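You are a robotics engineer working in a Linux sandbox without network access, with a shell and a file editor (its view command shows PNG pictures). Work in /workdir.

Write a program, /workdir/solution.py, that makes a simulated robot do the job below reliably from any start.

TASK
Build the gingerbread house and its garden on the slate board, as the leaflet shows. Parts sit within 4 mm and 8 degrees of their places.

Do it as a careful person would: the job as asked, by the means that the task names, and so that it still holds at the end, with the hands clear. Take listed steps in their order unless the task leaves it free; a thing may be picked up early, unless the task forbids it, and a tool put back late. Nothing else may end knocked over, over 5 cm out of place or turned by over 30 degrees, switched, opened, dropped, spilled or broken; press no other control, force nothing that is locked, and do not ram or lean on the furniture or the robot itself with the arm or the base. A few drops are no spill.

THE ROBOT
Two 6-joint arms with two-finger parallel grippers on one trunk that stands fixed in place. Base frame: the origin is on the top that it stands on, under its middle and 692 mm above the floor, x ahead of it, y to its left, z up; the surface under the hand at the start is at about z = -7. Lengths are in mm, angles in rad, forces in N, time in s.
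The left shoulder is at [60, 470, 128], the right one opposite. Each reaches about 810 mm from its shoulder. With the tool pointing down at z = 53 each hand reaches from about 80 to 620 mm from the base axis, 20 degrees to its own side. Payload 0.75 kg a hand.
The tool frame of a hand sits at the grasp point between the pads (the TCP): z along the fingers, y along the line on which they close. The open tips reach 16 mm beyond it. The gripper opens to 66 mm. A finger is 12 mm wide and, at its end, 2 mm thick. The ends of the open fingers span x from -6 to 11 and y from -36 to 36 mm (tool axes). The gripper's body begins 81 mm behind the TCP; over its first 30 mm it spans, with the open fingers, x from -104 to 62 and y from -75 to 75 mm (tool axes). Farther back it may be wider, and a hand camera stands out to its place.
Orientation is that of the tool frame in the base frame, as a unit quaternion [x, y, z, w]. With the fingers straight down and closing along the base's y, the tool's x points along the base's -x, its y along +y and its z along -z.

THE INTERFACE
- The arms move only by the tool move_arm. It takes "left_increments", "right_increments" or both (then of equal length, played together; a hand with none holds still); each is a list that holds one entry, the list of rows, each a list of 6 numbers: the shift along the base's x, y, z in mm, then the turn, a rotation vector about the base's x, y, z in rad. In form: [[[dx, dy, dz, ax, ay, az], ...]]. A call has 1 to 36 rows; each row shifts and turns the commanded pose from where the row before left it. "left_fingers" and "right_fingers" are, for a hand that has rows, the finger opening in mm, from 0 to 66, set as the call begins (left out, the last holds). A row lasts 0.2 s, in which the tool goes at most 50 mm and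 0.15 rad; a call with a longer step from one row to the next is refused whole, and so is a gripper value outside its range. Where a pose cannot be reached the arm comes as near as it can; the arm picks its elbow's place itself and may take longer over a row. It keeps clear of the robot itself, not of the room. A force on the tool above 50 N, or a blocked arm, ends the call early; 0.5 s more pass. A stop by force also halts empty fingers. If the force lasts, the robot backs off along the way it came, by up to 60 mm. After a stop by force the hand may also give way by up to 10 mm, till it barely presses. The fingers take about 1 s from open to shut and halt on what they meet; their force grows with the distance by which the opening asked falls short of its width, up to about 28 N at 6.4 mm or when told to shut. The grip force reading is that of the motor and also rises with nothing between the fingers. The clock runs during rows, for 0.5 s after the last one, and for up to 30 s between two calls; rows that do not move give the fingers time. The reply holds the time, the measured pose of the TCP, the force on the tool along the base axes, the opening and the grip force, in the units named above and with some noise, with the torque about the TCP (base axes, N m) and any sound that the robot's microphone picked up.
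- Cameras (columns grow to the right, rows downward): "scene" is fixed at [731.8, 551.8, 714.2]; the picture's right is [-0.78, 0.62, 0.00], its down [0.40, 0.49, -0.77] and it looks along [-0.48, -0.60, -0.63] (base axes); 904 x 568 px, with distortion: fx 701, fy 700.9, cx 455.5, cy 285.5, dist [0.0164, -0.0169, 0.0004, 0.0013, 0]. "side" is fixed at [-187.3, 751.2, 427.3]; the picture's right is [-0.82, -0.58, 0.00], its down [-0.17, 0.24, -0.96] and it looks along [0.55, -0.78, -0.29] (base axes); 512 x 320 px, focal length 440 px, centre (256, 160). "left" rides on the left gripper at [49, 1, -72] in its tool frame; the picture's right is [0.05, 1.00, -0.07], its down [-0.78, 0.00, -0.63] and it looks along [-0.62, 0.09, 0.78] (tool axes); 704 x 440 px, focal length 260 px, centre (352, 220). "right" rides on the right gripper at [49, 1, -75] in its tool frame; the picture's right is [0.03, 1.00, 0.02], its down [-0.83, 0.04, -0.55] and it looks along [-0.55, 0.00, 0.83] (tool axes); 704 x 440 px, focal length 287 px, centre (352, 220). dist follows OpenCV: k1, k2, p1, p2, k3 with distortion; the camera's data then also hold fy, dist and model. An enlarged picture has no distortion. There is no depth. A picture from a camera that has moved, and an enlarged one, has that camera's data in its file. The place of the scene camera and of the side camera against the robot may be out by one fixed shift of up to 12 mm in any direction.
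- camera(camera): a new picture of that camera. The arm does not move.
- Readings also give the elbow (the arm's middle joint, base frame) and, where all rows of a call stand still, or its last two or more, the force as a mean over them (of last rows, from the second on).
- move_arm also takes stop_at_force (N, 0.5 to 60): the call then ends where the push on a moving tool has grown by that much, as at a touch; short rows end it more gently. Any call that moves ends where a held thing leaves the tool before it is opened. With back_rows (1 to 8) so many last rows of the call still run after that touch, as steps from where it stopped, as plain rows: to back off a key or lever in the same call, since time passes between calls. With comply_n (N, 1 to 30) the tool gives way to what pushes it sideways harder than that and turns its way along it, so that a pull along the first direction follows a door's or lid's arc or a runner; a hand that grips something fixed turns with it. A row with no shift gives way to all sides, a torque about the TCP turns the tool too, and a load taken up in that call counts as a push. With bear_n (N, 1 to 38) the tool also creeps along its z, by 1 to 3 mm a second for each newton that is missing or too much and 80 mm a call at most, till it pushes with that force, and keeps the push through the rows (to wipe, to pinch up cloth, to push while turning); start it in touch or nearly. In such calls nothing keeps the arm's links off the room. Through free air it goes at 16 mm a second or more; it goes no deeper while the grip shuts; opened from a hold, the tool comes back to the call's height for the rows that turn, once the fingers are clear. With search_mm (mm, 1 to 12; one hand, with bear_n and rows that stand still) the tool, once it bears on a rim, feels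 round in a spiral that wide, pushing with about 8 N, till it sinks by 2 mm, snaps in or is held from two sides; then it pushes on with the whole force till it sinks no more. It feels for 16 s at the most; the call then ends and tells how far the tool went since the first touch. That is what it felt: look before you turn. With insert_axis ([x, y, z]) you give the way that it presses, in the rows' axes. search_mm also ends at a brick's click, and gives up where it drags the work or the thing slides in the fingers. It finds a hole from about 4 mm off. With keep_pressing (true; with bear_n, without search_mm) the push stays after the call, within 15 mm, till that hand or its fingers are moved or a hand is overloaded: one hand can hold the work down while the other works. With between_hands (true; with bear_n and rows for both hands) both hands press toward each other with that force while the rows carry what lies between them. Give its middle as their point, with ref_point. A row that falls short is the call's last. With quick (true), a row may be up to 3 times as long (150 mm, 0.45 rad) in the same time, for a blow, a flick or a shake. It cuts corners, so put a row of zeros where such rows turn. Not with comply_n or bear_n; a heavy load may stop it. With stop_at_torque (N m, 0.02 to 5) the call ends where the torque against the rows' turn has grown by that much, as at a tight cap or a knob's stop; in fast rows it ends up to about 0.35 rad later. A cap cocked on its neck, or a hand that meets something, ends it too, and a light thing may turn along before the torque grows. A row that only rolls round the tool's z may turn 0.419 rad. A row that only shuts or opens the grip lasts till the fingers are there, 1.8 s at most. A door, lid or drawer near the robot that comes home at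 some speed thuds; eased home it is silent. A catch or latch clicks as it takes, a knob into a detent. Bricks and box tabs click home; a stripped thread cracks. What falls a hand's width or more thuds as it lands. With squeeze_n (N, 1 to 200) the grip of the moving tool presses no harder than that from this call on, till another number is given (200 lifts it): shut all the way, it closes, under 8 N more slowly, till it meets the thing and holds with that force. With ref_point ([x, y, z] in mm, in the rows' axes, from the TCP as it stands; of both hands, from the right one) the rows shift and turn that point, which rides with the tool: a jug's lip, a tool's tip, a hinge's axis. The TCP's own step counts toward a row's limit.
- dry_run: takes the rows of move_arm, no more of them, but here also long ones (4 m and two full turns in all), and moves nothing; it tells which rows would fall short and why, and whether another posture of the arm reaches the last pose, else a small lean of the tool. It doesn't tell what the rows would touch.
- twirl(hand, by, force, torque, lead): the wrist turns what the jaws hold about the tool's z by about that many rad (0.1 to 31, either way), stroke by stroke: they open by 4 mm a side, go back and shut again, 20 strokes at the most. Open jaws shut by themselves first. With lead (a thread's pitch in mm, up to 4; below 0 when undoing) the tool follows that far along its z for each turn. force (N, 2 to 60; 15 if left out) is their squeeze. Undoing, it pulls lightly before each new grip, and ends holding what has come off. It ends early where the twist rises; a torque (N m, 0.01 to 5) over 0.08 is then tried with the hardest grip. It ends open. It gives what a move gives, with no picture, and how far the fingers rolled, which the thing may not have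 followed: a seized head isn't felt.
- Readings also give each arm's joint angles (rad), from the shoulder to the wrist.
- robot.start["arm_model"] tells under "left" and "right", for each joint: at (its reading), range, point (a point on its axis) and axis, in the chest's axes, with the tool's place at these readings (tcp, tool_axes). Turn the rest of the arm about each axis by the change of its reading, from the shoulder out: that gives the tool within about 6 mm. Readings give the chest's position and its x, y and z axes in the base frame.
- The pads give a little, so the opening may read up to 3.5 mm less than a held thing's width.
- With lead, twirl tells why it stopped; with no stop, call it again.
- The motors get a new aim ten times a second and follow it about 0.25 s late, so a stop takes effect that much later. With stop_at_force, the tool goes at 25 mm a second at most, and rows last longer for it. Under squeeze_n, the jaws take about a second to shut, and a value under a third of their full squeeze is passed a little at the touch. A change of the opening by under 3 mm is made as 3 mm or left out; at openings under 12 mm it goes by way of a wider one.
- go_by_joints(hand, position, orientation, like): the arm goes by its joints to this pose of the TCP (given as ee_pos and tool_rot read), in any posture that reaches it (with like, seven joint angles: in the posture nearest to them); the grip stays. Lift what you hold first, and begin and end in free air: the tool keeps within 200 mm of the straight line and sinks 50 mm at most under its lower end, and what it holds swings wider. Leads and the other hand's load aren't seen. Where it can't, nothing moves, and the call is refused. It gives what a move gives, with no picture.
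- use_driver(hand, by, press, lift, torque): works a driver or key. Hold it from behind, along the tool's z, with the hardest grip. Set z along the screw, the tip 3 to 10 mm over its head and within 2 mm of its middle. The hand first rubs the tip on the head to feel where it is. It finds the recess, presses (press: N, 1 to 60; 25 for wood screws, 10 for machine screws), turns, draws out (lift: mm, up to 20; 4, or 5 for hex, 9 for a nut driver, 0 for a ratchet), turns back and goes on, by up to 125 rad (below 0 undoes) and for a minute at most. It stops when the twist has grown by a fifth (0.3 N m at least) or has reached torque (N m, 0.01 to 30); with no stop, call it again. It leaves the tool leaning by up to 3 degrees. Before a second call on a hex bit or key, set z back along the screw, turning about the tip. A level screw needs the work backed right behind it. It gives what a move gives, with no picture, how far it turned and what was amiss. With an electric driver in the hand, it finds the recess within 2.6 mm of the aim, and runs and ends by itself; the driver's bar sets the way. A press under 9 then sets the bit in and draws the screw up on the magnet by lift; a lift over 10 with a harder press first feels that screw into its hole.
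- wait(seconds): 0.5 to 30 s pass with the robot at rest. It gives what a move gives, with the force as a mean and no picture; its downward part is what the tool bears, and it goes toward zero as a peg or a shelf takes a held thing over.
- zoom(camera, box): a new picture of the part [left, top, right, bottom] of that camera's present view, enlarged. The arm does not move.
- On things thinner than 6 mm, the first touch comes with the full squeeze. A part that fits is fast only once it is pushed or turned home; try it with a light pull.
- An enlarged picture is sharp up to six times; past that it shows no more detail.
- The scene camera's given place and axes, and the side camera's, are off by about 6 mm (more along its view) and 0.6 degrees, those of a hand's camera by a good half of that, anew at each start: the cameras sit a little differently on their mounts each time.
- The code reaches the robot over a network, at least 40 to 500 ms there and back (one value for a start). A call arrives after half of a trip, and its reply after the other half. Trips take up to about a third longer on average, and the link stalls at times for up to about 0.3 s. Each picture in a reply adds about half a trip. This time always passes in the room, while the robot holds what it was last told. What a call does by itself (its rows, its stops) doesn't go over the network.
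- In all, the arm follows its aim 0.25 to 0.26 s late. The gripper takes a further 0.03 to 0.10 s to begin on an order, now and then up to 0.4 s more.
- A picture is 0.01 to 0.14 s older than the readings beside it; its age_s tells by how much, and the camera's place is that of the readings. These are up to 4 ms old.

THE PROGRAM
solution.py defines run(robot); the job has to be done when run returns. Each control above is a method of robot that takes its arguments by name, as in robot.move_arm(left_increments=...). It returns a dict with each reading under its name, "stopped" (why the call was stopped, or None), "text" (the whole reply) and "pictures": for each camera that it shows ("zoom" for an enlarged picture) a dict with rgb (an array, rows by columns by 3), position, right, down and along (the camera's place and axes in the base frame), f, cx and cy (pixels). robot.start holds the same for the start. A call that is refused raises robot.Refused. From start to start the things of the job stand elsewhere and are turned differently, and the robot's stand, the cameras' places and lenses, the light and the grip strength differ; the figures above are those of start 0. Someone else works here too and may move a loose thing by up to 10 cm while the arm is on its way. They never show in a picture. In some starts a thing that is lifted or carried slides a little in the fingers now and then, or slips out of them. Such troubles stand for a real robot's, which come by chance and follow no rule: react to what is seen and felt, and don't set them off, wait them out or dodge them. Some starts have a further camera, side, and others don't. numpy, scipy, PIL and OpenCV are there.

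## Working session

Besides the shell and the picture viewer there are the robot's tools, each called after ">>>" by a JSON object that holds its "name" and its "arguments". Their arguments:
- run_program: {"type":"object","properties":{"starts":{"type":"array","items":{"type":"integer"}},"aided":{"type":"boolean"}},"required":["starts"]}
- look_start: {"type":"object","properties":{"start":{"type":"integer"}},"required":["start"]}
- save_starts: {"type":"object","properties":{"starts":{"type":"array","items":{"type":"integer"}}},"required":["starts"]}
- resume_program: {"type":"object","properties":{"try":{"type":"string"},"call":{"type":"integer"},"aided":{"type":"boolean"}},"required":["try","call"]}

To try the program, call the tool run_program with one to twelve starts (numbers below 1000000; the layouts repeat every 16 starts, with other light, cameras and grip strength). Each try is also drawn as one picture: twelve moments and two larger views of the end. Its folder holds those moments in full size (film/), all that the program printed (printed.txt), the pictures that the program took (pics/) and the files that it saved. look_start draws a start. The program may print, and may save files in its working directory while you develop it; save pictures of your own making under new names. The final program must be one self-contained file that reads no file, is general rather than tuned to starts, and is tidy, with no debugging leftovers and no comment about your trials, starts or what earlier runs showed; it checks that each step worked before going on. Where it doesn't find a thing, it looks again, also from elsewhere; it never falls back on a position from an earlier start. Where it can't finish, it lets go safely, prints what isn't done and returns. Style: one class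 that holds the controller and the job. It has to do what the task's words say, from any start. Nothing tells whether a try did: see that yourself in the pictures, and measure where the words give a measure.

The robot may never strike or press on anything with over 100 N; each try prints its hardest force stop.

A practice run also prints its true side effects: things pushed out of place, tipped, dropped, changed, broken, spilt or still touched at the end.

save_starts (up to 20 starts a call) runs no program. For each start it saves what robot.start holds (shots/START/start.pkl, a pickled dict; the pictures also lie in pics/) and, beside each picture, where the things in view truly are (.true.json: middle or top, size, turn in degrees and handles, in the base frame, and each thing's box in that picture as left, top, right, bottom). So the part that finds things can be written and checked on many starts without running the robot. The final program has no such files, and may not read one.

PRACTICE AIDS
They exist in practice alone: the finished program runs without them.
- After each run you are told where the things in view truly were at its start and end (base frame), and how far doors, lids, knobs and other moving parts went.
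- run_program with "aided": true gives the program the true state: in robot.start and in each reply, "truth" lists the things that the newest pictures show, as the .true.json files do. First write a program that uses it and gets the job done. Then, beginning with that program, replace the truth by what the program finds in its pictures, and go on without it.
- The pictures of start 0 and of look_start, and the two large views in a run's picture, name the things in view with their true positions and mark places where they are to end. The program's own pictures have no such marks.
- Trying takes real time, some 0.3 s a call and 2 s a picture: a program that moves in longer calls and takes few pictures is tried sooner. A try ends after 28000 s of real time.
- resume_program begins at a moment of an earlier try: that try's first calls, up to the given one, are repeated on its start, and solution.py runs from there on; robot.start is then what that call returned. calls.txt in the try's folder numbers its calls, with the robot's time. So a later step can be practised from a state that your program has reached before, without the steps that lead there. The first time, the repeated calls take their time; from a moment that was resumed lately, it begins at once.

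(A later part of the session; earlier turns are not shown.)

```bash
cd /workdir; ls; ls runs | tail -20; ls runs/051_start216 runs/051_start216/pics | tail -30; cat runs/051_start216/printed.txt; wc -l src/*
```

```text
build.sh
dev
pics
runs
shots
solution.py
src
start0
tmp
050_start209
051_start206
051_start209
051_start212
051_start213
051_start214
051_start215
051_start216
051_start217
051_start218
051_start219
f_113
f_116
f_128
f_139
f_140
f_giveup
f_lie
f_slot
f_start5
729_zoom.json
729_zoom.png
730_zoom.json
730_zoom.png
731_zoom.json
731_zoom.png
737_zoom.json
737_zoom.png
738_zoom.json
738_zoom.png
739_zoom.json
739_zoom.png
744_zoom.json
744_zoom.png
745_zoom.json
745_zoom.png
746_zoom.json
746_zoom.png
749_zoom.json
749_zoom.png
750_zoom.json
750_zoom.png
751_zoom.json
751_zoom.png
753_zoom.json
753_zoom.png
754_zoom.json
754_zoom.png
755_zoom.json
755_zoom.png
All parts are in their places.
   230 src/10_math.py
   217 src/20_shapes.py
   155 src/30_image.py
   227 src/40_state.py
   206 src/50_see.py
   361 src/60_find.py
   246 src/70_move.py
   220 src/80_plan.py
   210 src/85_look.py
   366 src/90_job.py
  2438 total
```

```bash
cd /workdir; cat build.sh; cat tmp/endcheck.py; cat tmp/end048.txt | head -3
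```

```text
#!/bin/sh
cat /workdir/src/*.py > /workdir/dev/sol.py
"""usage: endcheck.py file ; each line: start | board | wall wall gable gable lo lo up up fence fence toad roof roof candy  (x y z yaw; ...)"""
import sys, numpy as np
K=['wall']*2+['gable']*2+['lo']*2+['up']*2+['fence']*2+['toad','roof','roof','candy']
P={'wall':[(-48,40,40,90),(48,40,40,90)],'gable':[(0,-12,67.5,0),(0,92,67.5,0)],'lo':[(-110,-52,42,0),(110,-52,42,0)],
   'up':[(-110,-52,42,90),(110,-52,42,90)],'fence':[(-68,-108,20,0),(68,-108,20,0)],'toad':[(-42,-62,23.5,0)],
   'roof':[(-34.2,40,106.1,90),(34.2,40,106.1,90)],'candy':[(0,40,142.2,90)]}
for line in open(sys.argv[1]):
    if not line.strip(): continue
    name,rest=line.split('|'); v=np.array([[float(x) for x in e.split()] for e in rest.split(';')])
    b,v=v[0],v[1:]; a=np.radians(b[3]); s=(v[-1,2]-b[2])/142.2
    for _ in range(3):
        z=((v[:,0]-b[0])+1j*(v[:,1]-b[1]))*np.exp(-1j*a)
        t=np.array([min(P[k],key=lambda p:abs(complex(*p[:2])*s-w)) for k,w in zip(K,z)])
        loc=np.c_[z.real,z.imag,v[:,2]-b[2]]
        s=(loc*t[:,:3]).sum()/(t[:,:3]**2).sum()
        a=np.radians(b[3])+np.clip(a-np.radians(b[3])+np.angle((z*np.conj(t[:,0]+1j*t[:,1])).sum()),-.0088,.0088)
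    e=np.linalg.norm(loc-s*t[:,:3],axis=1); d=np.abs((v[:,3]-np.degrees(a)-t[:,3]+90)%180-90)
    print(name,'scale %.3f worst %.1f mm (%s), %.1f deg, distinct places %d'%(s,e.max(),K[e.argmax()],d.max(),len({(k,*p) for k,p in zip(K,t)})))
192|302 -55 2 -90;341 -9 41 -1;341 -101 41 0;391 -55 68 90;291 -54 68 90;252 52 43 90;251 -160 43 90;252 52 43 180;251 -160 43 180;199 12 22 -90;197 -119 22 90;243 -13 25 89;339 -22 104 0;339 -88 104 0;342 -55 139 0
193|323 74 3 -96;369 120 45 -6;359 20 45 -6;309 77 74 84;418 65 74 -96;257 -34 47 84;280 194 47 -95;280 193 47 -5;257 -33 47 -6;219 156 24 84;204 15 24 84;262 125 28 84;362 35 113 174;368 106 113 174;364 71 151 -6
194|334 -94 2 159;365 -147 42 -111;277 -114 42 -111;339 -83 69 159;303 -178 69 -21;252 -9 44 159;453 -85 44 -21;252 -9 44 68;452 -86 44 -111;310 27 22 159;434 -19 22 -21;394 -52 26 159;352 -143 106 69;289 -119 106 -111;321 -130 142 -111
```

```bash
cd /workdir; cat src/90_job.py
```

```text
    # ----------------------------------------------------------------------------------------- the job

    def grasp(self, arm, part, grip, slant):
        """Takes hold of the part, where it is or from the other hand."""
        grips, giver, holder = self.grips(part.shape), part.arm, part.on
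        opening, lift = self.opening(grips, grip, slant), shift(self.lift_height(part, slant) * Z)

        def tool_at(back):
            return self.slanted(part, grips.poses[grip], slant) @ shift(-back * Z)

        def expect_room():
            q = self.joints_for(arm, np.array([tool_at(STANDOFF), tool_at(0)]))
            room = self.clearance(arm, q, finger_balls(opening), [part], alone=True).min()
            if room < -1.5 or (giver and self.apart_from_holder(part)[grip] < 2):
                raise RuntimeError("the %s has shifted, and left no room for the grip" % part.kind)

        if not self.examine(arm, self.outline_points(part), self.pose(part)[:3, 1], [[part]]):
            if not giver:
                self.lose(part)
            raise RuntimeError("the %s is not where it was" % part.kind)
        expect_room()
        self.set_fingers(arm, opening)
        self.approach(arm, [tool_at(STANDOFF), tool_at(0), lift @ tool_at(0)], meeting=bool(giver))
        self.look([arm.name], self.outline_points(part), part)
        company = [holder] + self.riders(holder) if holder else []
        if part.missed or not (self.seen(part) or self.seen(*company)) or self.miss(arm, tool_at(STANDOFF)) > 25:
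            raise RuntimeError("the %s has been moved" % part.kind)
        expect_room()
        self.steer(arm, tool_at(STANDOFF - 10))
        self.settle(arm, tool_at(STANDOFF - 12), (4, 2, 6))
        if part is self.candy or grips.edgewise[grip]:
            self.steer(arm, tool_at(12))
            self.settle(arm, tool_at(8), (2, 1.2, 1.5))
            if not self.lower(arm, tool_at, 6, -4.5 * grips.edgewise[grip]):
                self.steer(arm, self.tool(arm) @ shift(-Z), True)
        else:
            self.steer(arm, tool_at(8))
            self.settle(arm, tool_at(0), (2, 0.8, 1.5))
            if self.miss(arm, tool_at(0)) > 5:
                raise RuntimeError("the fingers did not get round the %s" % part.kind)
        self.set_fingers(arm, 0)
        if not -4 < arm.gap - grips.widths[grip] < 2 + 27 * abs(slant):
            self.withdraw(arm, part)
            raise RuntimeError("the fingers missed the %s" % part.kind)
        lifted = lift @ self.tool(arm)
        self.note_held(arm, part, grip, SLIPPED if slant else IN_HAND)
        if giver:
            self.withdraw(giver, part)
        else:
            self.steer(arm, shift(6 * Z) @ self.tool(arm), True)
            self.steer(arm, lifted)
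        if holder:
            self.loosen(holder.index, 3 * NUDGED)
        if arm.gap < EMPTY:
            raise RuntimeError("the %s did not come along" % part.kind)

    def note_held(self, arm, part, grip, play):
        """The fingers have squared the part up between them, and left it as it was in their plane."""
        grips = self.grips(part.shape)
        pads, spot = self.tool(arm) @ shift(PAD), grips.poses[grip] @ shift(PAD)
        slip = step_between(np.eye(4), inverse(pads) @ self.pose(part) @ spot)
        pose = pads @ twist(slip * (1, 0, 1, 0, 1, 0)) @ inverse(spot)
        self.put(part, pose, FALLEN if grips.edgewise[grip] else play, arm=arm, pivot=(inverse(pose) @ pads)[:3, 3])

    def note_placed(self, part, place):
        self.put(part, self.site(place), place.play, on=place.on)
        part.place, part.astray = place, False

    def miss(self, arm, tool):
        return length(step_between(self.tool(arm), tool)[:3])

    def withdraw(self, arm, part):
        self.set_fingers(arm, min(arm.gap + 8.5, WIDE))
        start = self.tool(arm)
        for back in (8, STANDOFF):
            self.steer(arm, self.retreat(start, back, part.place))

    def set_down(self, arm, place, end):
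        """Guides the held part into its place by sight, lets go of it there and looks how it sits."""
        part, watcher = arm.held, self.other(arm)
        groups = [[part], [place.on] + self.riders(place.on)] if place.on else [[part]]
        gates = [gate * self.scale - end[2, 3] for gate in place.gates] or [4]

        def tool_at(level):
            return shift(level * Z) @ self.site(place) @ end @ inverse(self.pose(part)) @ self.tool(arm)

        def height():
            return self.middle(part)[2] - carry(self.site(place) @ end, part.shape.middle * self.scale)[2]

        def scene():
            points = self.outline_points(part)
            return np.r_[points, carry(self.site(place) @ inverse(self.pose(part)), points)]

        def expect_at(level, leeway):
            if self.miss(arm, tool_at(level)) > leeway or joint_room(self.joints_for(arm, tool_at(0))) < -0.05:
                raise RuntimeError("the %s is not over its place" % part.kind)

        def check():
            self.loosen(part.index, IN_HAND[0] / 3)
            self.look(self.cameras, scene())
            if not all(self.seen(*group) for group in groups):
                raise RuntimeError("the %s or its place has moved" % part.kind)
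            expect_at(height(), 15)

        def passes(gate):
            if not self.lower(arm, tool_at, gate + 1, max(gate - 6, 1)):
                return False
            if gate > gates[-1]:
                check()
            return height() < gate - 1.5

        stages = [tool_at(level) for level in (gates[0] + 26, gates[0] / 2, 0)]
        arm.claim = self.approach(arm, stages + [self.retreat(stages[-1], STANDOFF, place)])
        if watcher.held:
            check()
        elif not self.examine(watcher, scene(), self.site(place)[:3, 1], groups, self.cameras):
            self.surveyed = self.seen(*groups[-1])
            raise RuntimeError("the %s and its place were not both seen" % part.kind)
        arm.claim = arm.claim[:0]
        expect_at(gates[0] + 26, 25)
        room = self.clearance(arm, self.joints_for(arm, tool_at(0)[None]), finger_balls(arm.gap), alone=True)
        if room < self.least_room(place) - 1:
            raise RuntimeError("the %s sits so in the fingers that they have no room at its place" % part.kind)
        self.steer(arm, tool_at(gates[0] + 17))
        self.steer(arm, tool_at(gates[0] + 10))
        for gate, floor in zip(gates, [gate + 8 for gate in gates[1:]] + [3]):
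            for attempt in range(4):
                self.steer(arm, tool_at(gate + 4), gate < gates[0])
                check()
                if (attempt or gate == gates[0]) and among(place, self.places) and self.doubtful():
                    raise RuntimeError("a part that was in its place has shifted")
                self.settle(arm, tool_at(gate + 3), (1.5, 1, 2.5), gate < gates[0])
                expect_at(height(), 6)
                if passes(gate) or not place.gates:
                    break
                for thing in groups[-1]:
                    self.loosen(thing.index, thing.play[0] / 2 * self.seen(thing))
            else:
                raise RuntimeError("the %s did not go in" % part.kind)
            if gate - 8 > floor and not self.lower(arm, tool_at, gate - 6, floor, 2.5):
                raise RuntimeError("the %s stuck" % part.kind)
        for _ in range(3):
            self.lower(arm, tool_at, height(), 0)
            check()
            if height() < 1.5:
                break
        if height() > 3.5:
            raise RuntimeError("the %s did not go all the way down" % part.kind)
        self.note_placed(part, place)
        self.withdraw(arm, part)
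        self.loosen(groups[-1][0].index, NUDGED)
        self.look(self.cameras, scene(), part)
        if self.in_place(part) and (part.shown < 40 or part.matched < 0.6):
            self.confirm(part)

    def carry_out(self, plan):
        """Takes a part from hand to hand and to its place. A grip that gives trouble is less liked from then on."""
        part, grips = plan.part, self.grips(plan.part.shape)
        try:
            for arm, grip, slant in plan.chain:
                if part.arm is self.other(arm):
                    self.travel(part.arm, self.meeting(part.arm, grips.poses[grip]))
                if part.arm is not arm:
                    self.grasp(arm, part, grip, slant)
            self.set_down(arm, plan.place, plan.end)
        except RuntimeError:
            grips.costs[grip] += 0.4
            raise

    def open_places(self):
        filled = [part.place for part in self.parts if self.in_place(part)]
        return [place for place in self.places if not among(place, filled)]

    def due_places(self):
        """The open places of the leaflet's first step that isn't done."""
        waiting = self.open_places()
        return [place for place in waiting if place.step == waiting[0].step]

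    def bare_spots(self, part):
        """Poses of the part on the bare table, the nearest first."""
        spots = twist(self.random.uniform((120, -480, 0, 0, 0, -np.pi), (480, 480, 0, 0, 0, np.pi), (300, 6)))
        spots = [spot for spot in shift(self.table * Z) @ spots
                 if self.room_at(carry(spot, part.shape.rim[:, :3])).min() > 45 and self.gap_around(part, spot) > 35]
        return sorted(spots, key=lambda spot: length(spot[:3, 3] - self.middle(part)))

    def places_aside(self, part):
        """Where the part can be put out of the way: its slot in the rack, or for the candy the bare table."""
        if part is not self.candy:
            return [part.slot]
        return [Record(kind="table", on=None, pose=spot, gates=(), play=LYING) for spot in self.bare_spots(part)[:4]]

    def candy_hinders(self, place):
        """Whether the candy stick lies at another part's place, or takes up a hand when that place is due."""
        if place.kind == self.candy.kind or not self.knows(self.candy):
            return False
        points = carry(inverse(self.site(place)), self.outline_points(self.candy))
        return bool(self.candy.arm) or shape_distance(self.shapes[place.kind], points).min() < 20

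    def wanted_moves(self):
        """Lists of (place, part) to choose the next move from, the most urgent list first."""
        due = self.due_places()
        if any(self.candy_hinders(place) for place in due):
            yield [(place, self.candy) for place in self.places_aside(self.candy)]
        free = [part for part in self.parts if self.knows(part) and not self.in_place(part)]
        moves = [(place, part) for place in due for part in free if place.kind == part.kind]
        yield [(place, part) for place, part in moves if part.place is place]
        moves = [(place, part) for place, part in moves if not among(place, [other.place for other in free])]
        yield [(place, part) for place, part in moves if not part.on]
        yield [(place, part) for part in free if part.arm for place in self.places_aside(part)]
        yield moves

    def next_plan(self):
        for moves in self.wanted_moves():
            for self.room in self.rooms:
                plan = min((self.plan(*move) for move in moves), key=lambda plan: plan.cost, default=None)
                if plan and np.isfinite(plan.cost):
                    return plan
        return None

    def way_out(self, part):
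        """The shift along what a flat part lies on, after which it can best be taken and doesn't tip; or None."""
        start, ring, best = self.pose(part), carry(turn(2, np.arange(12) * np.pi / 6), X), (np.inf, None)
        for way in np.concatenate([ring * reach for reach in (25, 40, 55, 75, 100)]):
            self.put(part, shift(way) @ start, FALLEN, pivot=part.pivot)
            drop = min(self.distances(base, self.middle(part) + 18 * ring).max() for base in self.racks + [self.board])
            if drop < THICK and self.gap_around(part, shift(way + 3 * Z) @ start) > 0:
                cost = min(self.pick_costs(arm, part).min() for arm in self.arms) + length(way) / 200
                best = min(best, (cost, way), key=lambda entry: entry[0])
        self.put(part, start, FALLEN, pivot=part.pivot)
        return best[1]

    def draw_out(self, part):
        """Sets the shut fingertips on a part that lies too flat to be taken, and draws it on till an edge juts out."""
        way = self.way_out(part)
        if way is None:
            return
        heading, lean, roll = self.random.uniform((-np.pi, 0, -np.pi), (np.pi, 0.5, np.pi), (200, 3)).T
        tools = shift(self.middle(part)) @ turn(2, heading) @ turn(1, np.pi - lean) @ turn(2, roll) @ shift(-TIP)
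        stages = shift([6 * Z, STANDOFF * Z, way + 6 * Z, way + STANDOFF * Z])[:, None] @ tools
        costs = np.array([self.strain(arm, stages, finger_balls(0)) + lean for arm in self.arms])
        side, choice = np.unravel_index(costs.argmin(), costs.shape)
        arm, tool = self.arms[side], tools[choice]
        if np.isfinite(costs.min()):
            self.approach(arm, stages[[1, 0, 2], choice])
            self.set_fingers(arm, 0)
            self.steer(arm, shift(10 * Z) @ tool)
            self.lower(arm, lambda level: shift(level * Z) @ tool, 10, 0)
            self.lose(part)
            for share in np.linspace(0, 1, int(length(way) / 10) + 2)[1:]:
                self.steer(arm, shift(share * way) @ tool, True)
            self.steer(arm, shift(STANDOFF * Z) @ self.tool(arm), True)

    def get_unstuck(self):
        """With no move in sight: puts down what is held or draws out what lies flat, and calls for a new survey."""
        kinds, holding = [place.kind for place in self.due_places()], [arm for arm in self.arms if arm.held]
        loose = [part for part in self.parts[:-1] if self.knows(part) and part.kind in kinds and not part.on]
        self.room, self.surveyed = self.rooms[1], False
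        if holding:
            self.let_go(holding[0])
        elif loose:
            self.draw_out(loose[0])
        raise RuntimeError("no %s could be got at" % kinds[0])

    def back_off(self):
        """Takes both hands clear of whatever they are at, and notes a part that has left the fingers."""
        for arm in self.arms:
            arm.claim = arm.claim[:0]
            if arm.held:
                self.set_fingers(arm, 0)
                if arm.gap < EMPTY:
                    self.lose(arm.held)
                else:
                    self.note_held(arm, arm.held, self.hold_on(arm.held)[1], SLIPPED)
            if not arm.held and arm.gap < OPENING - 5:
                self.set_fingers(arm, OPENING)
        for arm in sorted(self.arms, key=lambda arm: bool(arm.held)) if self.rooms else ():
            start, least = self.tool(arm), min(self.clearance(arm, arm.q[None])[0], 0) - 4
            for way in (6, 20, 45, 70, 95, 120):
                goal = shift(way * Z) @ start if arm.held else start @ shift(-way * Z)
                q = self.joints_for(arm, goal)
                here, there = self.clearance(arm, np.array([arm.q, q]))
                if here > 12 or there < least or joint_room(q) < -0.05:
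                    break
                self.steer(arm, goal, way < 10)

    def advance(self):
        """Looks again at whatever is in doubt, and then makes the next move."""
        if not self.surveyed or (self.knows(self.candy) and self.candy.missed and not self.candy.on):
            self.survey()
        for part in self.doubtful():
            self.confirm(part)
        if self.open_places():
            plan, self.reviewed = self.next_plan(), False
            if plan:
                self.carry_out(plan)
            else:
                self.get_unstuck()
        elif not self.reviewed:
            self.review()

    def attempt(self, action, *arguments):
        """Runs the action, and tells whether it went without trouble."""
        try:
            action(*arguments)
        except (RuntimeError, ValueError, self.robot.Refused) as trouble:
            print("Trouble: %s" % trouble)
            return False
        return True

    def build(self):
        """Works through the leaflet. After a trouble it backs off, after several in a row it also takes the hands
        away, and it goes on from what it then finds."""
        streak, patience = 0, PATIENCE
        for _ in range(60):
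            ready = not streak or self.attempt(self.back_off)
            if ready and streak > 1:
                self.park()
            streak = 0 if ready and self.attempt(self.advance) else streak + 1
            if streak:
                patience -= 1 if self.surveyed else 3
            if patience <= 0 or (self.reviewed and not self.open_places() and not self.doubtful()):
                break
        if streak:
            self.attempt(self.back_off)

    def put_aside(self, arm):
        """Sets the held part down out of the way, by sight."""
        plan = min((self.plan(place, arm.held) for place in self.places_aside(arm.held)), key=lambda plan: plan.cost)
        if np.isfinite(plan.cost):
            self.carry_out(plan)

    def let_go(self, arm):
        """Sets the held part down on the bare table, by touch."""
        part = arm.held
        tools = np.array(self.bare_spots(part)) @ inverse(self.pose(part)) @ self.tool(arm)
        tool = tools[self.strain(arm, np.array([tools, shift(40 * Z) @ tools]), finger_balls(OPENING)).argmin()]
        self.approach(arm, [shift(40 * Z) @ tool, tool])
        self.lower(arm, lambda level: shift(level * Z) @ tool, 40, 0)
        self.lose(part)
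        self.withdraw(arm, part)

    def park(self):
        """Takes the hands up and away, by the wariest map that leaves them a way."""
        room = self.room
        for arm in self.arms:
            home = self.joints_for(arm, shift((260, 330 * arm.side, 310)) @ turn(1, np.pi))
            for self.room in self.rooms:
                if self.attempt(self.travel, arm, home, *self.high_postures(arm, 6)):
                    break
        self.room = room

    def finish(self):
        """Puts down whatever is still held, takes the hands clear of the work and tells what isn't done."""
        for action, arm in itertools.product((self.put_aside, self.let_go), self.arms):
            if arm.held and not self.attempt(action, arm):
                self.attempt(self.back_off)
        self.park()
        missing = [place.kind for place in self.open_places()]
        print("Not done: " + ", ".join(missing) if missing else "All parts are in their places.")


def run(robot):
    builder = Builder(robot)
    builder.build()
    builder.finish()
```

```bash
cd /workdir; cat src/85_look.py src/50_see.py
```

```text
    # ----------------------------------------------------------------------------------------- looking

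    def overview(self):
        """Takes both hands along their stations over the table and gives the pictures."""
        pictures = []
        for x, y, z, heading, lean, roll in STATIONS:
            goals = []
            for arm in self.arms:
                angles = self.random.normal(np.radians((heading * arm.side, 180 + lean, roll * arm.side)), 0.04)
                tool = shift((x, y * arm.side, z)) @ turn(2, angles[0]) @ turn(1, angles[1]) @ turn(0, angles[2])
                goals.append((arm, solve_joints(inverse(arm.shoulder) @ tool)))
            if self.rooms and (not pictures or any(arm.held for arm in self.arms)):
                for arm, goal in goals:
                    if self.clearance(arm, goal[None], alone=True) > BERTH:
                        self.travel(arm, goal)
                    if not arm.held:
                        self.set_fingers(arm, WIDE)
            else:
                self.play([(arm, self.rows_for(arm, self.paced(arm, [goal]))) for arm, goal in goals])
            pictures += [self.snap(arm.name) for arm in self.arms]
        return pictures

    def survey(self):
        """Finds the board, the racks, all parts and whatever stands in the way."""
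        pictures, whole = self.overview(), self.snap("scene")
        if not (self.find_again(self.board, pictures) or self.find_board(pictures + [whole])):
            raise RuntimeError("the board was not found")
        for rack in self.racks:
            if not (self.find_again(rack, pictures) or self.find_rack(rack, pictures + [whole])):
                raise RuntimeError("the %s was not found" % rack.kind)
        self.fuse_each(pictures, [self.board] + self.racks)
        unread = [rack for rack in self.racks if not rack.studied]
        for rack in unread:
            self.read_rack(rack, rack.stock, self.best_views(pictures, rack, 4))
        for camera in self.cameras.values():
            if not camera.sound:
                self.find_camera(camera)
        if whole.camera.sound:
            self.locate([whole])
            pictures.append(whole)
        for part in self.parts[:-1]:
            if not (part.on or part.arm):
                self.seek(part, pictures)
        if not (self.candy.arm or self.in_place(self.candy) or self.find_candy(pictures)):
            self.remove(self.candy)
        self.find_leaflet(pictures)
        self.find_rest(pictures)
        self.map_room(pictures)
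        for rack in unread:
            self.study_rack(rack)
        self.surveyed = True

    def outline_points(self, thing):
        return carry(self.model(thing), thing.shape.edges[::max(1, len(thing.shape.edges) // 60), 0])

    def study_rack(self, rack):
        """Takes close views of a rack until it is sure which part stands in which slot."""
        arm, pictures, things = self.arms[int(self.middle(rack)[1] < 0)], [], [rack] + rack.stock
        while len(pictures) < 4:
            points = np.concatenate([self.outline_points(thing) for thing in things])
            self.travel(arm, *self.viewpoint(arm, points, self.pose(rack)[:3, 1] * 1.4, [rack.stock], pictures))
            pictures.append(self.snap(arm.name, points))
            self.fuse(pictures[-1:], [rack, self.board])
            if len(pictures) > 1 and self.read_rack(rack, rack.stock, pictures) > 60:
                break
        self.fuse_each(pictures, things)
        for part in rack.stock:
            part.slot = Record(kind="slot", on=rack, pose=shift(part.seat[:3, 3] * (0, 1, 1)),
                               gates=(RACK_TOP - RACK_FLOOR,), play=IN_SLOT)
        rack.studied = True

    def seen(self, *things):
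        """Whether the last look recognised these things, taken together."""
        shown = sum(thing.shown for thing in things)
        return shown >= 12 and self.matches(things) > 0.42 * shown

    def matches(self, things):
        return sum(thing.shown * thing.matched for thing in things)

    def look(self, names, points, subject=None):
        """Fits the things about these points to new pictures."""
        pictures = [self.snap(name, points) for name in names if self.cameras[name].sound]
        pictures = [picture for picture in pictures if picture]
        self.fit(pictures, [thing for thing in self.things
                            if thing.shape.stuff.any() and self.distances(thing, points).min() < 60], [subject])
        return pictures

    def fit(self, pictures, things, subjects):
        """Fits the things to the pictures. A subject, a held part or a thing on the table is searched for if it
        matches poorly; any other thing that does so is noted as missed."""
        for thing in self.things:
            thing.shown = 0
        prior = self.state, self.covariance
        self.fuse(pictures, things)
        for thing in sorted(things, key=lambda thing: bool(thing.on)):
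            if among(thing, subjects) or not thing.on:
                prior = self.follow_up(thing, things, pictures, prior)
        for thing in things:
            if thing.shown > 80:
                thing.missed = thing.matched < 0.3

    def follow_up(self, thing, things, pictures, prior):
        """Searches for a thing that seems to have been displaced, in those pictures that don't show it edge on,
        and keeps the find if the things then fit clearly better. Gives the prior for any further fit."""
        group, frame, seat = [thing] + self.riders(thing), self.pose(thing) @ shift(thing.pivot), thing.seat
        shown, matches = sum(other.shown for other in group), self.matches(things)
        if shown - self.matches(group) < max(18, 0.3 * shown):
            return prior
        views = [picture for picture in pictures if thing.shape.stuff[0] != GINGER
                 or abs(unit(self.middle(thing) - picture.pose[:3, 3]) @ frame[:3, 1]) > 0.25]
        motion, score = self.search(group, views, frame, thing.play[1])
        if score < max(self.search(group, views, frame, np.zeros(6), 10)[1] + 0.12, 0.3):
            return prior
        before = self.state, self.covariance, [(other.shown, other.matched) for other in things]
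        thing.seat = seat @ twist(self.state[thing.index]) @ inverse(frame) @ motion @ frame
        self.state, self.covariance = moved = prior[0].copy(), prior[1].copy()
        self.state[thing.index] = 0
        self.loosen(thing.index, thing.play[1] / 10)
        self.fuse(pictures, things)
        shown = sum(other.shown for other in group)
        if self.matches(things) - matches > max(18, 0.18 * shown) and self.matches(group) > 0.6 * shown:
            return moved
        thing.seat, self.state, self.covariance = seat, *before[:2]
        for other, result in zip(things, before[2]):
            other.shown, other.matched = result
        return prior

    def view(self, arm, points, facing, groups, pictures):
        """Takes the arm to a viewpoint that is unlike those of the pictures."""
        self.travel(arm, *self.viewpoint(arm, points, facing, groups, pictures))
        self.set_fingers(arm, WIDE)

    def examine(self, arm, points, facing, groups, helpers=(), pictures=None):
        """Looks from up to three new places, until each group of things has been recognised."""
        pictures = [] if pictures is None else pictures
        for _ in range(3):
            self.view(arm, points, facing, groups, pictures)
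            pictures += self.look(helpers or [arm.name], points, groups[0][0])
            if all(self.seen(*group) for group in groups):
                return True
        return False

    def free_arm(self, pose):
        """The empty hand that is nearest to this pose."""
        return min((arm for arm in self.arms if not arm.held), key=lambda arm: self.miss(arm, pose))

    def misfit(self, part, pose):
        """How far the part is from this pose, either way round, in units of what is allowed."""
        middle = shift(part.shape.middle * self.scale)
        steps = step_between(pose @ turn(2, np.array([0, np.pi])) @ middle, self.pose(part) @ middle)
        if part is self.candy:
            steps[:, 3:] = np.cross(pose[:3, 0], self.pose(part)[:3, 0])
        return max(length(steps[0, :3]) / 4, length(steps[:, 3:]).min() / np.radians(8))

    def in_place(self, part):
        return among(part.place, self.places) and not part.astray

    def doubtful(self):
        """The parts that count as placed, but no longer seem to sit well."""
        return [part for part in self.parts if self.in_place(part) and not self.covered(part)
                and (part.missed or self.misfit(part, self.site(part.place)) > TOLERATED)]

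    def covered(self, part):
        """Whether a part of a later step sits on this one."""
        later = [other for other in self.parts if self.in_place(other) and other.place.step > part.place.step]
        return any(self.distances(part, carry(self.model(other), other.shape.edges[:, 0])).min() < 3 for other in later)

    def inspect(self, part, place):
        """Looks afresh from two sides whether the part is at this place, and how it sits there."""
        site, pictures = self.site(place), []
        self.note_placed(part, place)
        self.loosen(part.index, 2 * IN_PLACE[0])
        arm, points = self.free_arm(site), self.outline_points(part)
        found = sum(self.examine(arm, points, site[:3, 1], [[part]], self.cameras, pictures) for _ in range(2))
        part.astray, part.missed = self.misfit(part, site) > TOLERATED, False
        return found > 0

    def confirm(self, part):
        if not self.inspect(part, part.place):
            self.lose(part)
            raise RuntimeError("the %s has left its place" % part.kind)

    def seek(self, part, overview):
        """Looks for a lost biscuit: in a slot or a place where it was lost, fallen there, or fallen elsewhere."""
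        self.remove(part)
        last = carry(part.trace, part.shape.middle)
        for place in [part.slot] + [place for place in self.due_places() if place.kind == part.kind]:
            if length(self.site(place)[:2, 3] - last[:2]) < 40 and self.inspect(part, place) and part.matched > 0.6:
                return
            self.remove(part)
        for x, y, _ in (last, self.stray_spot(overview, last)):
            arm, pictures = self.free_arm(shift((x, y, 0))), []
            points = corners((-70, -70, 0), (70, 70, 60)) + (x, y, self.table)
            for names in 3 * [[arm.name]] + [self.cameras]:
                self.view(arm, points, Z, [], pictures)
                pictures += self.look(names, points)
            if self.find_fallen(part, pictures, x, y):
                return
            self.remove(part)

    def review(self):
        """Looks over the whole board with each hand."""
        parts, pictures = self.riders(self.board), []
        for part in parts:
            self.loosen(part.index, IN_PLACE[0])
        for arm, facing in zip(self.arms, self.pose(self.board)[:3, :2].T):
            self.examine(arm, np.array([self.middle(part) for part in parts]), facing, [[self.board] + parts],
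                         self.cameras, pictures)
        self.reviewed = True
    # ------------------------------------------------------------------------------------------ seeing

    def snap(self, name, points=None, rim=25):
        """A picture from a camera, enlarged onto the points if any are given; None if it can't see them."""
        camera = self.cameras[name]
        pose = self.lens_pose(camera)
        low, high = np.zeros(2), camera.size
        if points is not None:
            pixels, depth = project(Record(pose=pose, f=camera.f, centre=camera.centre), points)
            if not in_frame(camera, pixels, depth).any():
                return None
            half = np.maximum(np.ptp(pixels, axis=0) / 2 + rim * camera.f / max(depth.mean(), 50), camera.size / 12)
            half = camera.size * min((half / camera.size).max(), 0.5)
            middle = np.clip((pixels.min(0) + pixels.max(0)) / 2, half, camera.size - half)
            low, high = middle - half, middle + half
        data = self.robot.zoom(camera=name, box=[int(round(v)) for v in (*low, *high)])["pictures"]["zoom"]
        return self.develop(camera, data)

    def develop(self, camera, data):
        rgb = cv2.GaussianBlur(np.asarray(data["rgb"], np.float32), (0, 0), 0.7)
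        return Record(camera=camera, rgb=rgb, tones=np.float16(tones(rgb)), f=data["f"],
                      centre=np.array([data["cx"], data["cy"]]) - 0.5, size=np.array(rgb.shape[1::-1]),
                      q=camera.arm.q if camera.arm else None, stands=self.stands(), pose=self.lens_pose(camera))

    def locate(self, pictures):
        """Brings the poses from which the pictures were taken up to date with the state."""
        for picture in pictures:
            picture.pose = self.lens_pose(picture.camera, picture.q)

    def stands(self):
        return [(arm, arm.q, arm.gap) for arm in self.arms]

    def behind_robot(self, eye, points, stands):
        """Which of the points the arms hide from the eye."""
        hidden = np.zeros(len(points), bool)
        for arm, q, gap in stands:
            back = inverse(self.links(arm, q))
            eyes, ends = carry(back, eye), carry(back, points)
            own = length(eyes[5]) < 110
            for link, planes in LINK_SOLIDS[:5] if own else LINK_SOLIDS:
                hidden |= crosses(planes, eyes[link], ends[link], 5)
            for side, planes in FINGER_SOLIDS:
                aside = Y * side * gap / 2
                hidden |= crosses(planes, eyes[5] - aside, ends[5] - aside, 1.2 if own else 2.5)
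        return hidden

    def first_hits(self, eye, points):
        """How far behind each point the eye's ray meets a thing (below 0: before it), and its stuff."""
        first, stuff = np.full(len(points), np.inf), np.full(len(points), TABLE)
        for thing in self.things:
            back = inverse(self.model(thing))
            at, met = shape_hits(thing.shape, carry(back, eye), (points - eye) @ back[:3, :3].T)
            first, stuff = np.minimum(at, first), np.where(at < first, met, stuff)
        return (first - 1) * length(points - eye), stuff

    def edge_points(self, thing, eye, samples):
        """Where these samples of the thing's edges show from the eye, and their normals across the view.
        A normal leads out of the thing, or at a crease away from the face that looks upwards."""
        model = self.model(thing)
        point, along, first, second = np.moveaxis(thing.shape.edges[samples] @ model[:3, :3].T / self.scale, 1, 0)
        point = point * self.scale + model[:3, 3]
        view = unit(point - eye)
        crease = dot(first, view) * dot(second, view) > 0
        outward = np.where(crease[:, None], np.sign(first - second)[:, 2:] * (second - first), first + second)
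        normal = unit(np.cross(along, view))
        normal *= np.sign(dot(normal, outward))[:, None]
        corner = (first + second) / (1 + dot(first, second))[:, None]
        bulge = np.where(crease[:, None], unit(corner), normal) - corner
        return point + thing.shape.bevel[samples, None] * self.scale * bulge, normal

    def outlines(self, picture, things, most=140):
        """For each of the things, the samples of its edges that should stand out in the picture."""
        eye, drafts = picture.pose[:3, 3], []
        for thing in things:
            model = self.model(thing)
            point, along, first, second = np.moveaxis(thing.shape.edges, 1, 0)
            view, up = unit(point - carry(inverse(model), eye)), unit(model[2, :3])
            shown = np.array([dot(first, view), dot(second, view)])
            rise = np.array([first @ up, second @ up])
            lit = ((rise > 0.6) & (shown < -0.25)).any(0) & np.isin(thing.shape.stuff, (GINGER, WOOD))
            crease = lit & (shown < -0.2).all(0) & (rise.min(0) < 0.3)
            pixels, depth = project(picture, carry(model, point))
            samples = np.flatnonzero(((shown[0] * shown[1] < 0) | crease) & (np.abs(dot(along, view)) < 0.95)
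                                     & in_frame(picture, pixels, depth) & (depth < 2.2 * picture.f))
            limit = most * (2 + 3 * (len(thing.shape.solids) > 1))
            if len(samples) > limit:
                samples = samples[np.linspace(0, len(samples) - 1, limit).astype(int)]
            if len(samples):
                drafts.append((thing, samples, crease[samples], lit[samples], *self.edge_points(thing, eye, samples)))
        if not drafts:
            return []
        beside = np.concatenate([point + 1.2 * normal * ~crease[:, None] for _, _, crease, _, point, normal in drafts])
        gaps, stuffs = self.first_hits(eye, beside)
        gaps[self.behind_robot(eye, beside, picture.stands)] = -np.inf
        cuts, found = np.cumsum([len(draft[1]) for draft in drafts])[:-1], []
        for draft, gap, behind in zip(drafts, np.split(gaps, cuts), np.split(stuffs, cuts)):
            thing, samples, crease, lit, point, normal = draft
            stuff = thing.shape.stuff[samples]
            step = crease | (lit & (behind == stuff) & (gap > 3))
            cues = np.where(step, LIT, CUES[stuff, behind])
            kept = (cues != NO_CUE) & (gap > np.where(stuff == CLIP, 2, -2))
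            if kept.sum() >= 4:
                found.append(Record(thing=thing, picture=picture, samples=samples[kept], cues=cues[kept],
                                    points=point[kept], normals=normal[kept]))
        return found

    def linearise(self, track):
        """Works out how the track's points move across their normals, in pixels, as the state changes."""
        picture = track.picture
        track.pixels, depth = project(picture, track.points)
        flat = (track.normals @ picture.pose[:3, :3])[:, :2]
        track.across, track.grain = unit(flat), picture.f / depth
        gain = track.normals * (track.grain / length(flat))[:, None]
        track.rows = np.c_[gain, np.cross(track.points, gain), dot(gain, track.points)]
        track.motion = self.thing_motion(track.thing) - self.lens_motion(picture)
        track.state = self.state

    def fuse(self, pictures, things):
        """Fits the state to the things' outlines in the pictures. Each thing is left with the count of its
        edge samples that should show and the share that did; things that don't match are left out."""
        self.locate(pictures)
        tracks = [track for picture in pictures for track in self.outlines(picture, things)]
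        prior = self.state
        for thing in things:
            thing.shown, thing.matched = 0, 0.0
        while tracks:
            covariance = self.settle_tracks(pictures, tracks)
            for thing in things:
                hits = [track.hits for track in tracks if track.thing is thing]
                if hits:
                    thing.shown, thing.matched = sum(map(len, hits)), np.concatenate(hits).mean()
            for picture in pictures:
                hits = [track.hits for track in tracks if track.picture is picture]
                picture.matched = np.concatenate([[0]] + hits).mean()
            sound = [track for track in tracks if track.picture.camera.arm or track.picture.matched > 0.55]
            if len(sound) == len(tracks):
                sound = [track for track in tracks if track.thing.matched > 0.4]
            if len(sound) == len(tracks):
                self.covariance = covariance
                break
            tracks, self.state = sound, prior
        self.locate(pictures)
        return tracks

    def settle_tracks(self, pictures, tracks):
        """Draws the outlines onto the edges near them, with an ever narrower reach."""
        prior = self.state
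        for breadths in np.geomspace(1.3, 0.06, 9).reshape(3, 3):
            self.locate(pictures)
            for track in tracks:
                self.gather_edges(track, breadths[0])
            for breadth in breadths:
                for track in tracks:
                    self.weigh_edges(track, breadth)
                self.state, covariance = self.correct(prior, tracks)
        return covariance

    def gather_edges(self, track, breadth):
        """Collects the picture's edges near the track, as far out as the doubt about its place calls for."""
        track.points, track.normals = self.edge_points(track.thing, track.picture.pose[:3, 3], track.samples)
        self.linearise(track)
        doubt = track.motion @ self.covariance @ track.motion.T
        track.doubt = np.minimum(np.sqrt(np.abs(dot(track.rows @ doubt, track.rows))), 16)
        track.noise = np.hypot(0.45, 0.15 * track.grain)
        reach = (2.2 * breadth * track.doubt + 3 * track.noise).max() + 1
        track.where, track.fit = edge_candidates(track.picture, track.pixels, track.across, track.cues, reach)

    def weigh_edges(self, track, breadth):
        """Lets those edges vote, by their nearness, for the offset of each of the track's points."""
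        width = np.hypot(1.5 * track.noise, breadth * track.doubt)
        expected = track.rows @ (track.motion @ (self.state - track.state))
        votes = track.fit * np.exp(-0.5 * ((track.where - expected[:, None]) / width[:, None]) ** 2)
        total = votes.sum(1)
        track.offsets, track.hits = dot(votes, track.where) / (total + 1e-12), total > 0.12
        track.weights = total / (total + 0.15) * (1.5 / width) ** 2 / (1 + len(total) / 40)

    def outline_scores(self, tracks, motions, width):
        """For each rigid motion of the tracks' outlines, the summed contrast across them."""
        total = np.zeros(len(motions))
        for track in tracks:
            picture = track.picture
            reach = np.maximum(width, 1.3 * length(track.points - picture.pose[:3, 3]) / picture.f)[:, None]
            lens = np.c_[np.eye(3)[:, :2] * picture.f, np.r_[picture.centre, 1]] @ inverse(picture.pose)[:3]
            views = (lens @ motions).astype(np.float32).reshape(-1, 4)
            pixels = []
            for points in (track.points - reach * track.normals, track.points + reach * track.normals):
                seen = (views @ np.c_[points, np.ones(len(points))].T.astype(np.float32)).reshape(len(motions), 3, -1)
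                pixels.append(np.moveaxis(seen[:, :2] / np.maximum(seen[:, 2:], 1), 1, -1))
            total += contrast(picture, *pixels, track.cues).sum(1)
        return total

    def search(self, things, pictures, frame, spread, count=1200):
        """The rigid motion of the things, within about this spread along and about the frame's axes, that
        lays their outlines best on the pictures; and the mean contrast there."""
        tracks = [track for picture in pictures for track in self.outlines(picture, things, 25 + 60 // len(things))]
        if not tracks:
            return np.eye(4), 0.0
        tries = self.random.uniform(-1, 1, (count, 6))
        tries *= np.abs(tries) * spread
        tries[0] = 0
        for width, share in ((3.0, 0.15), (2.2, 0.08), (1.5, 0.04), (1.0, 0.02), (0.7, 0)):
            scores = self.outline_scores(tracks, frame @ twist(tries) @ inverse(frame), width)
            best = tries[np.argsort(-scores)[:10]]
            tries = np.r_[best, np.repeat(best, 18, 0) + self.random.normal(size=(180, 6)) * spread * share]
        return frame @ twist(best[0]) @ inverse(frame), scores.max() / sum(len(track.cues) for track in tracks)
```

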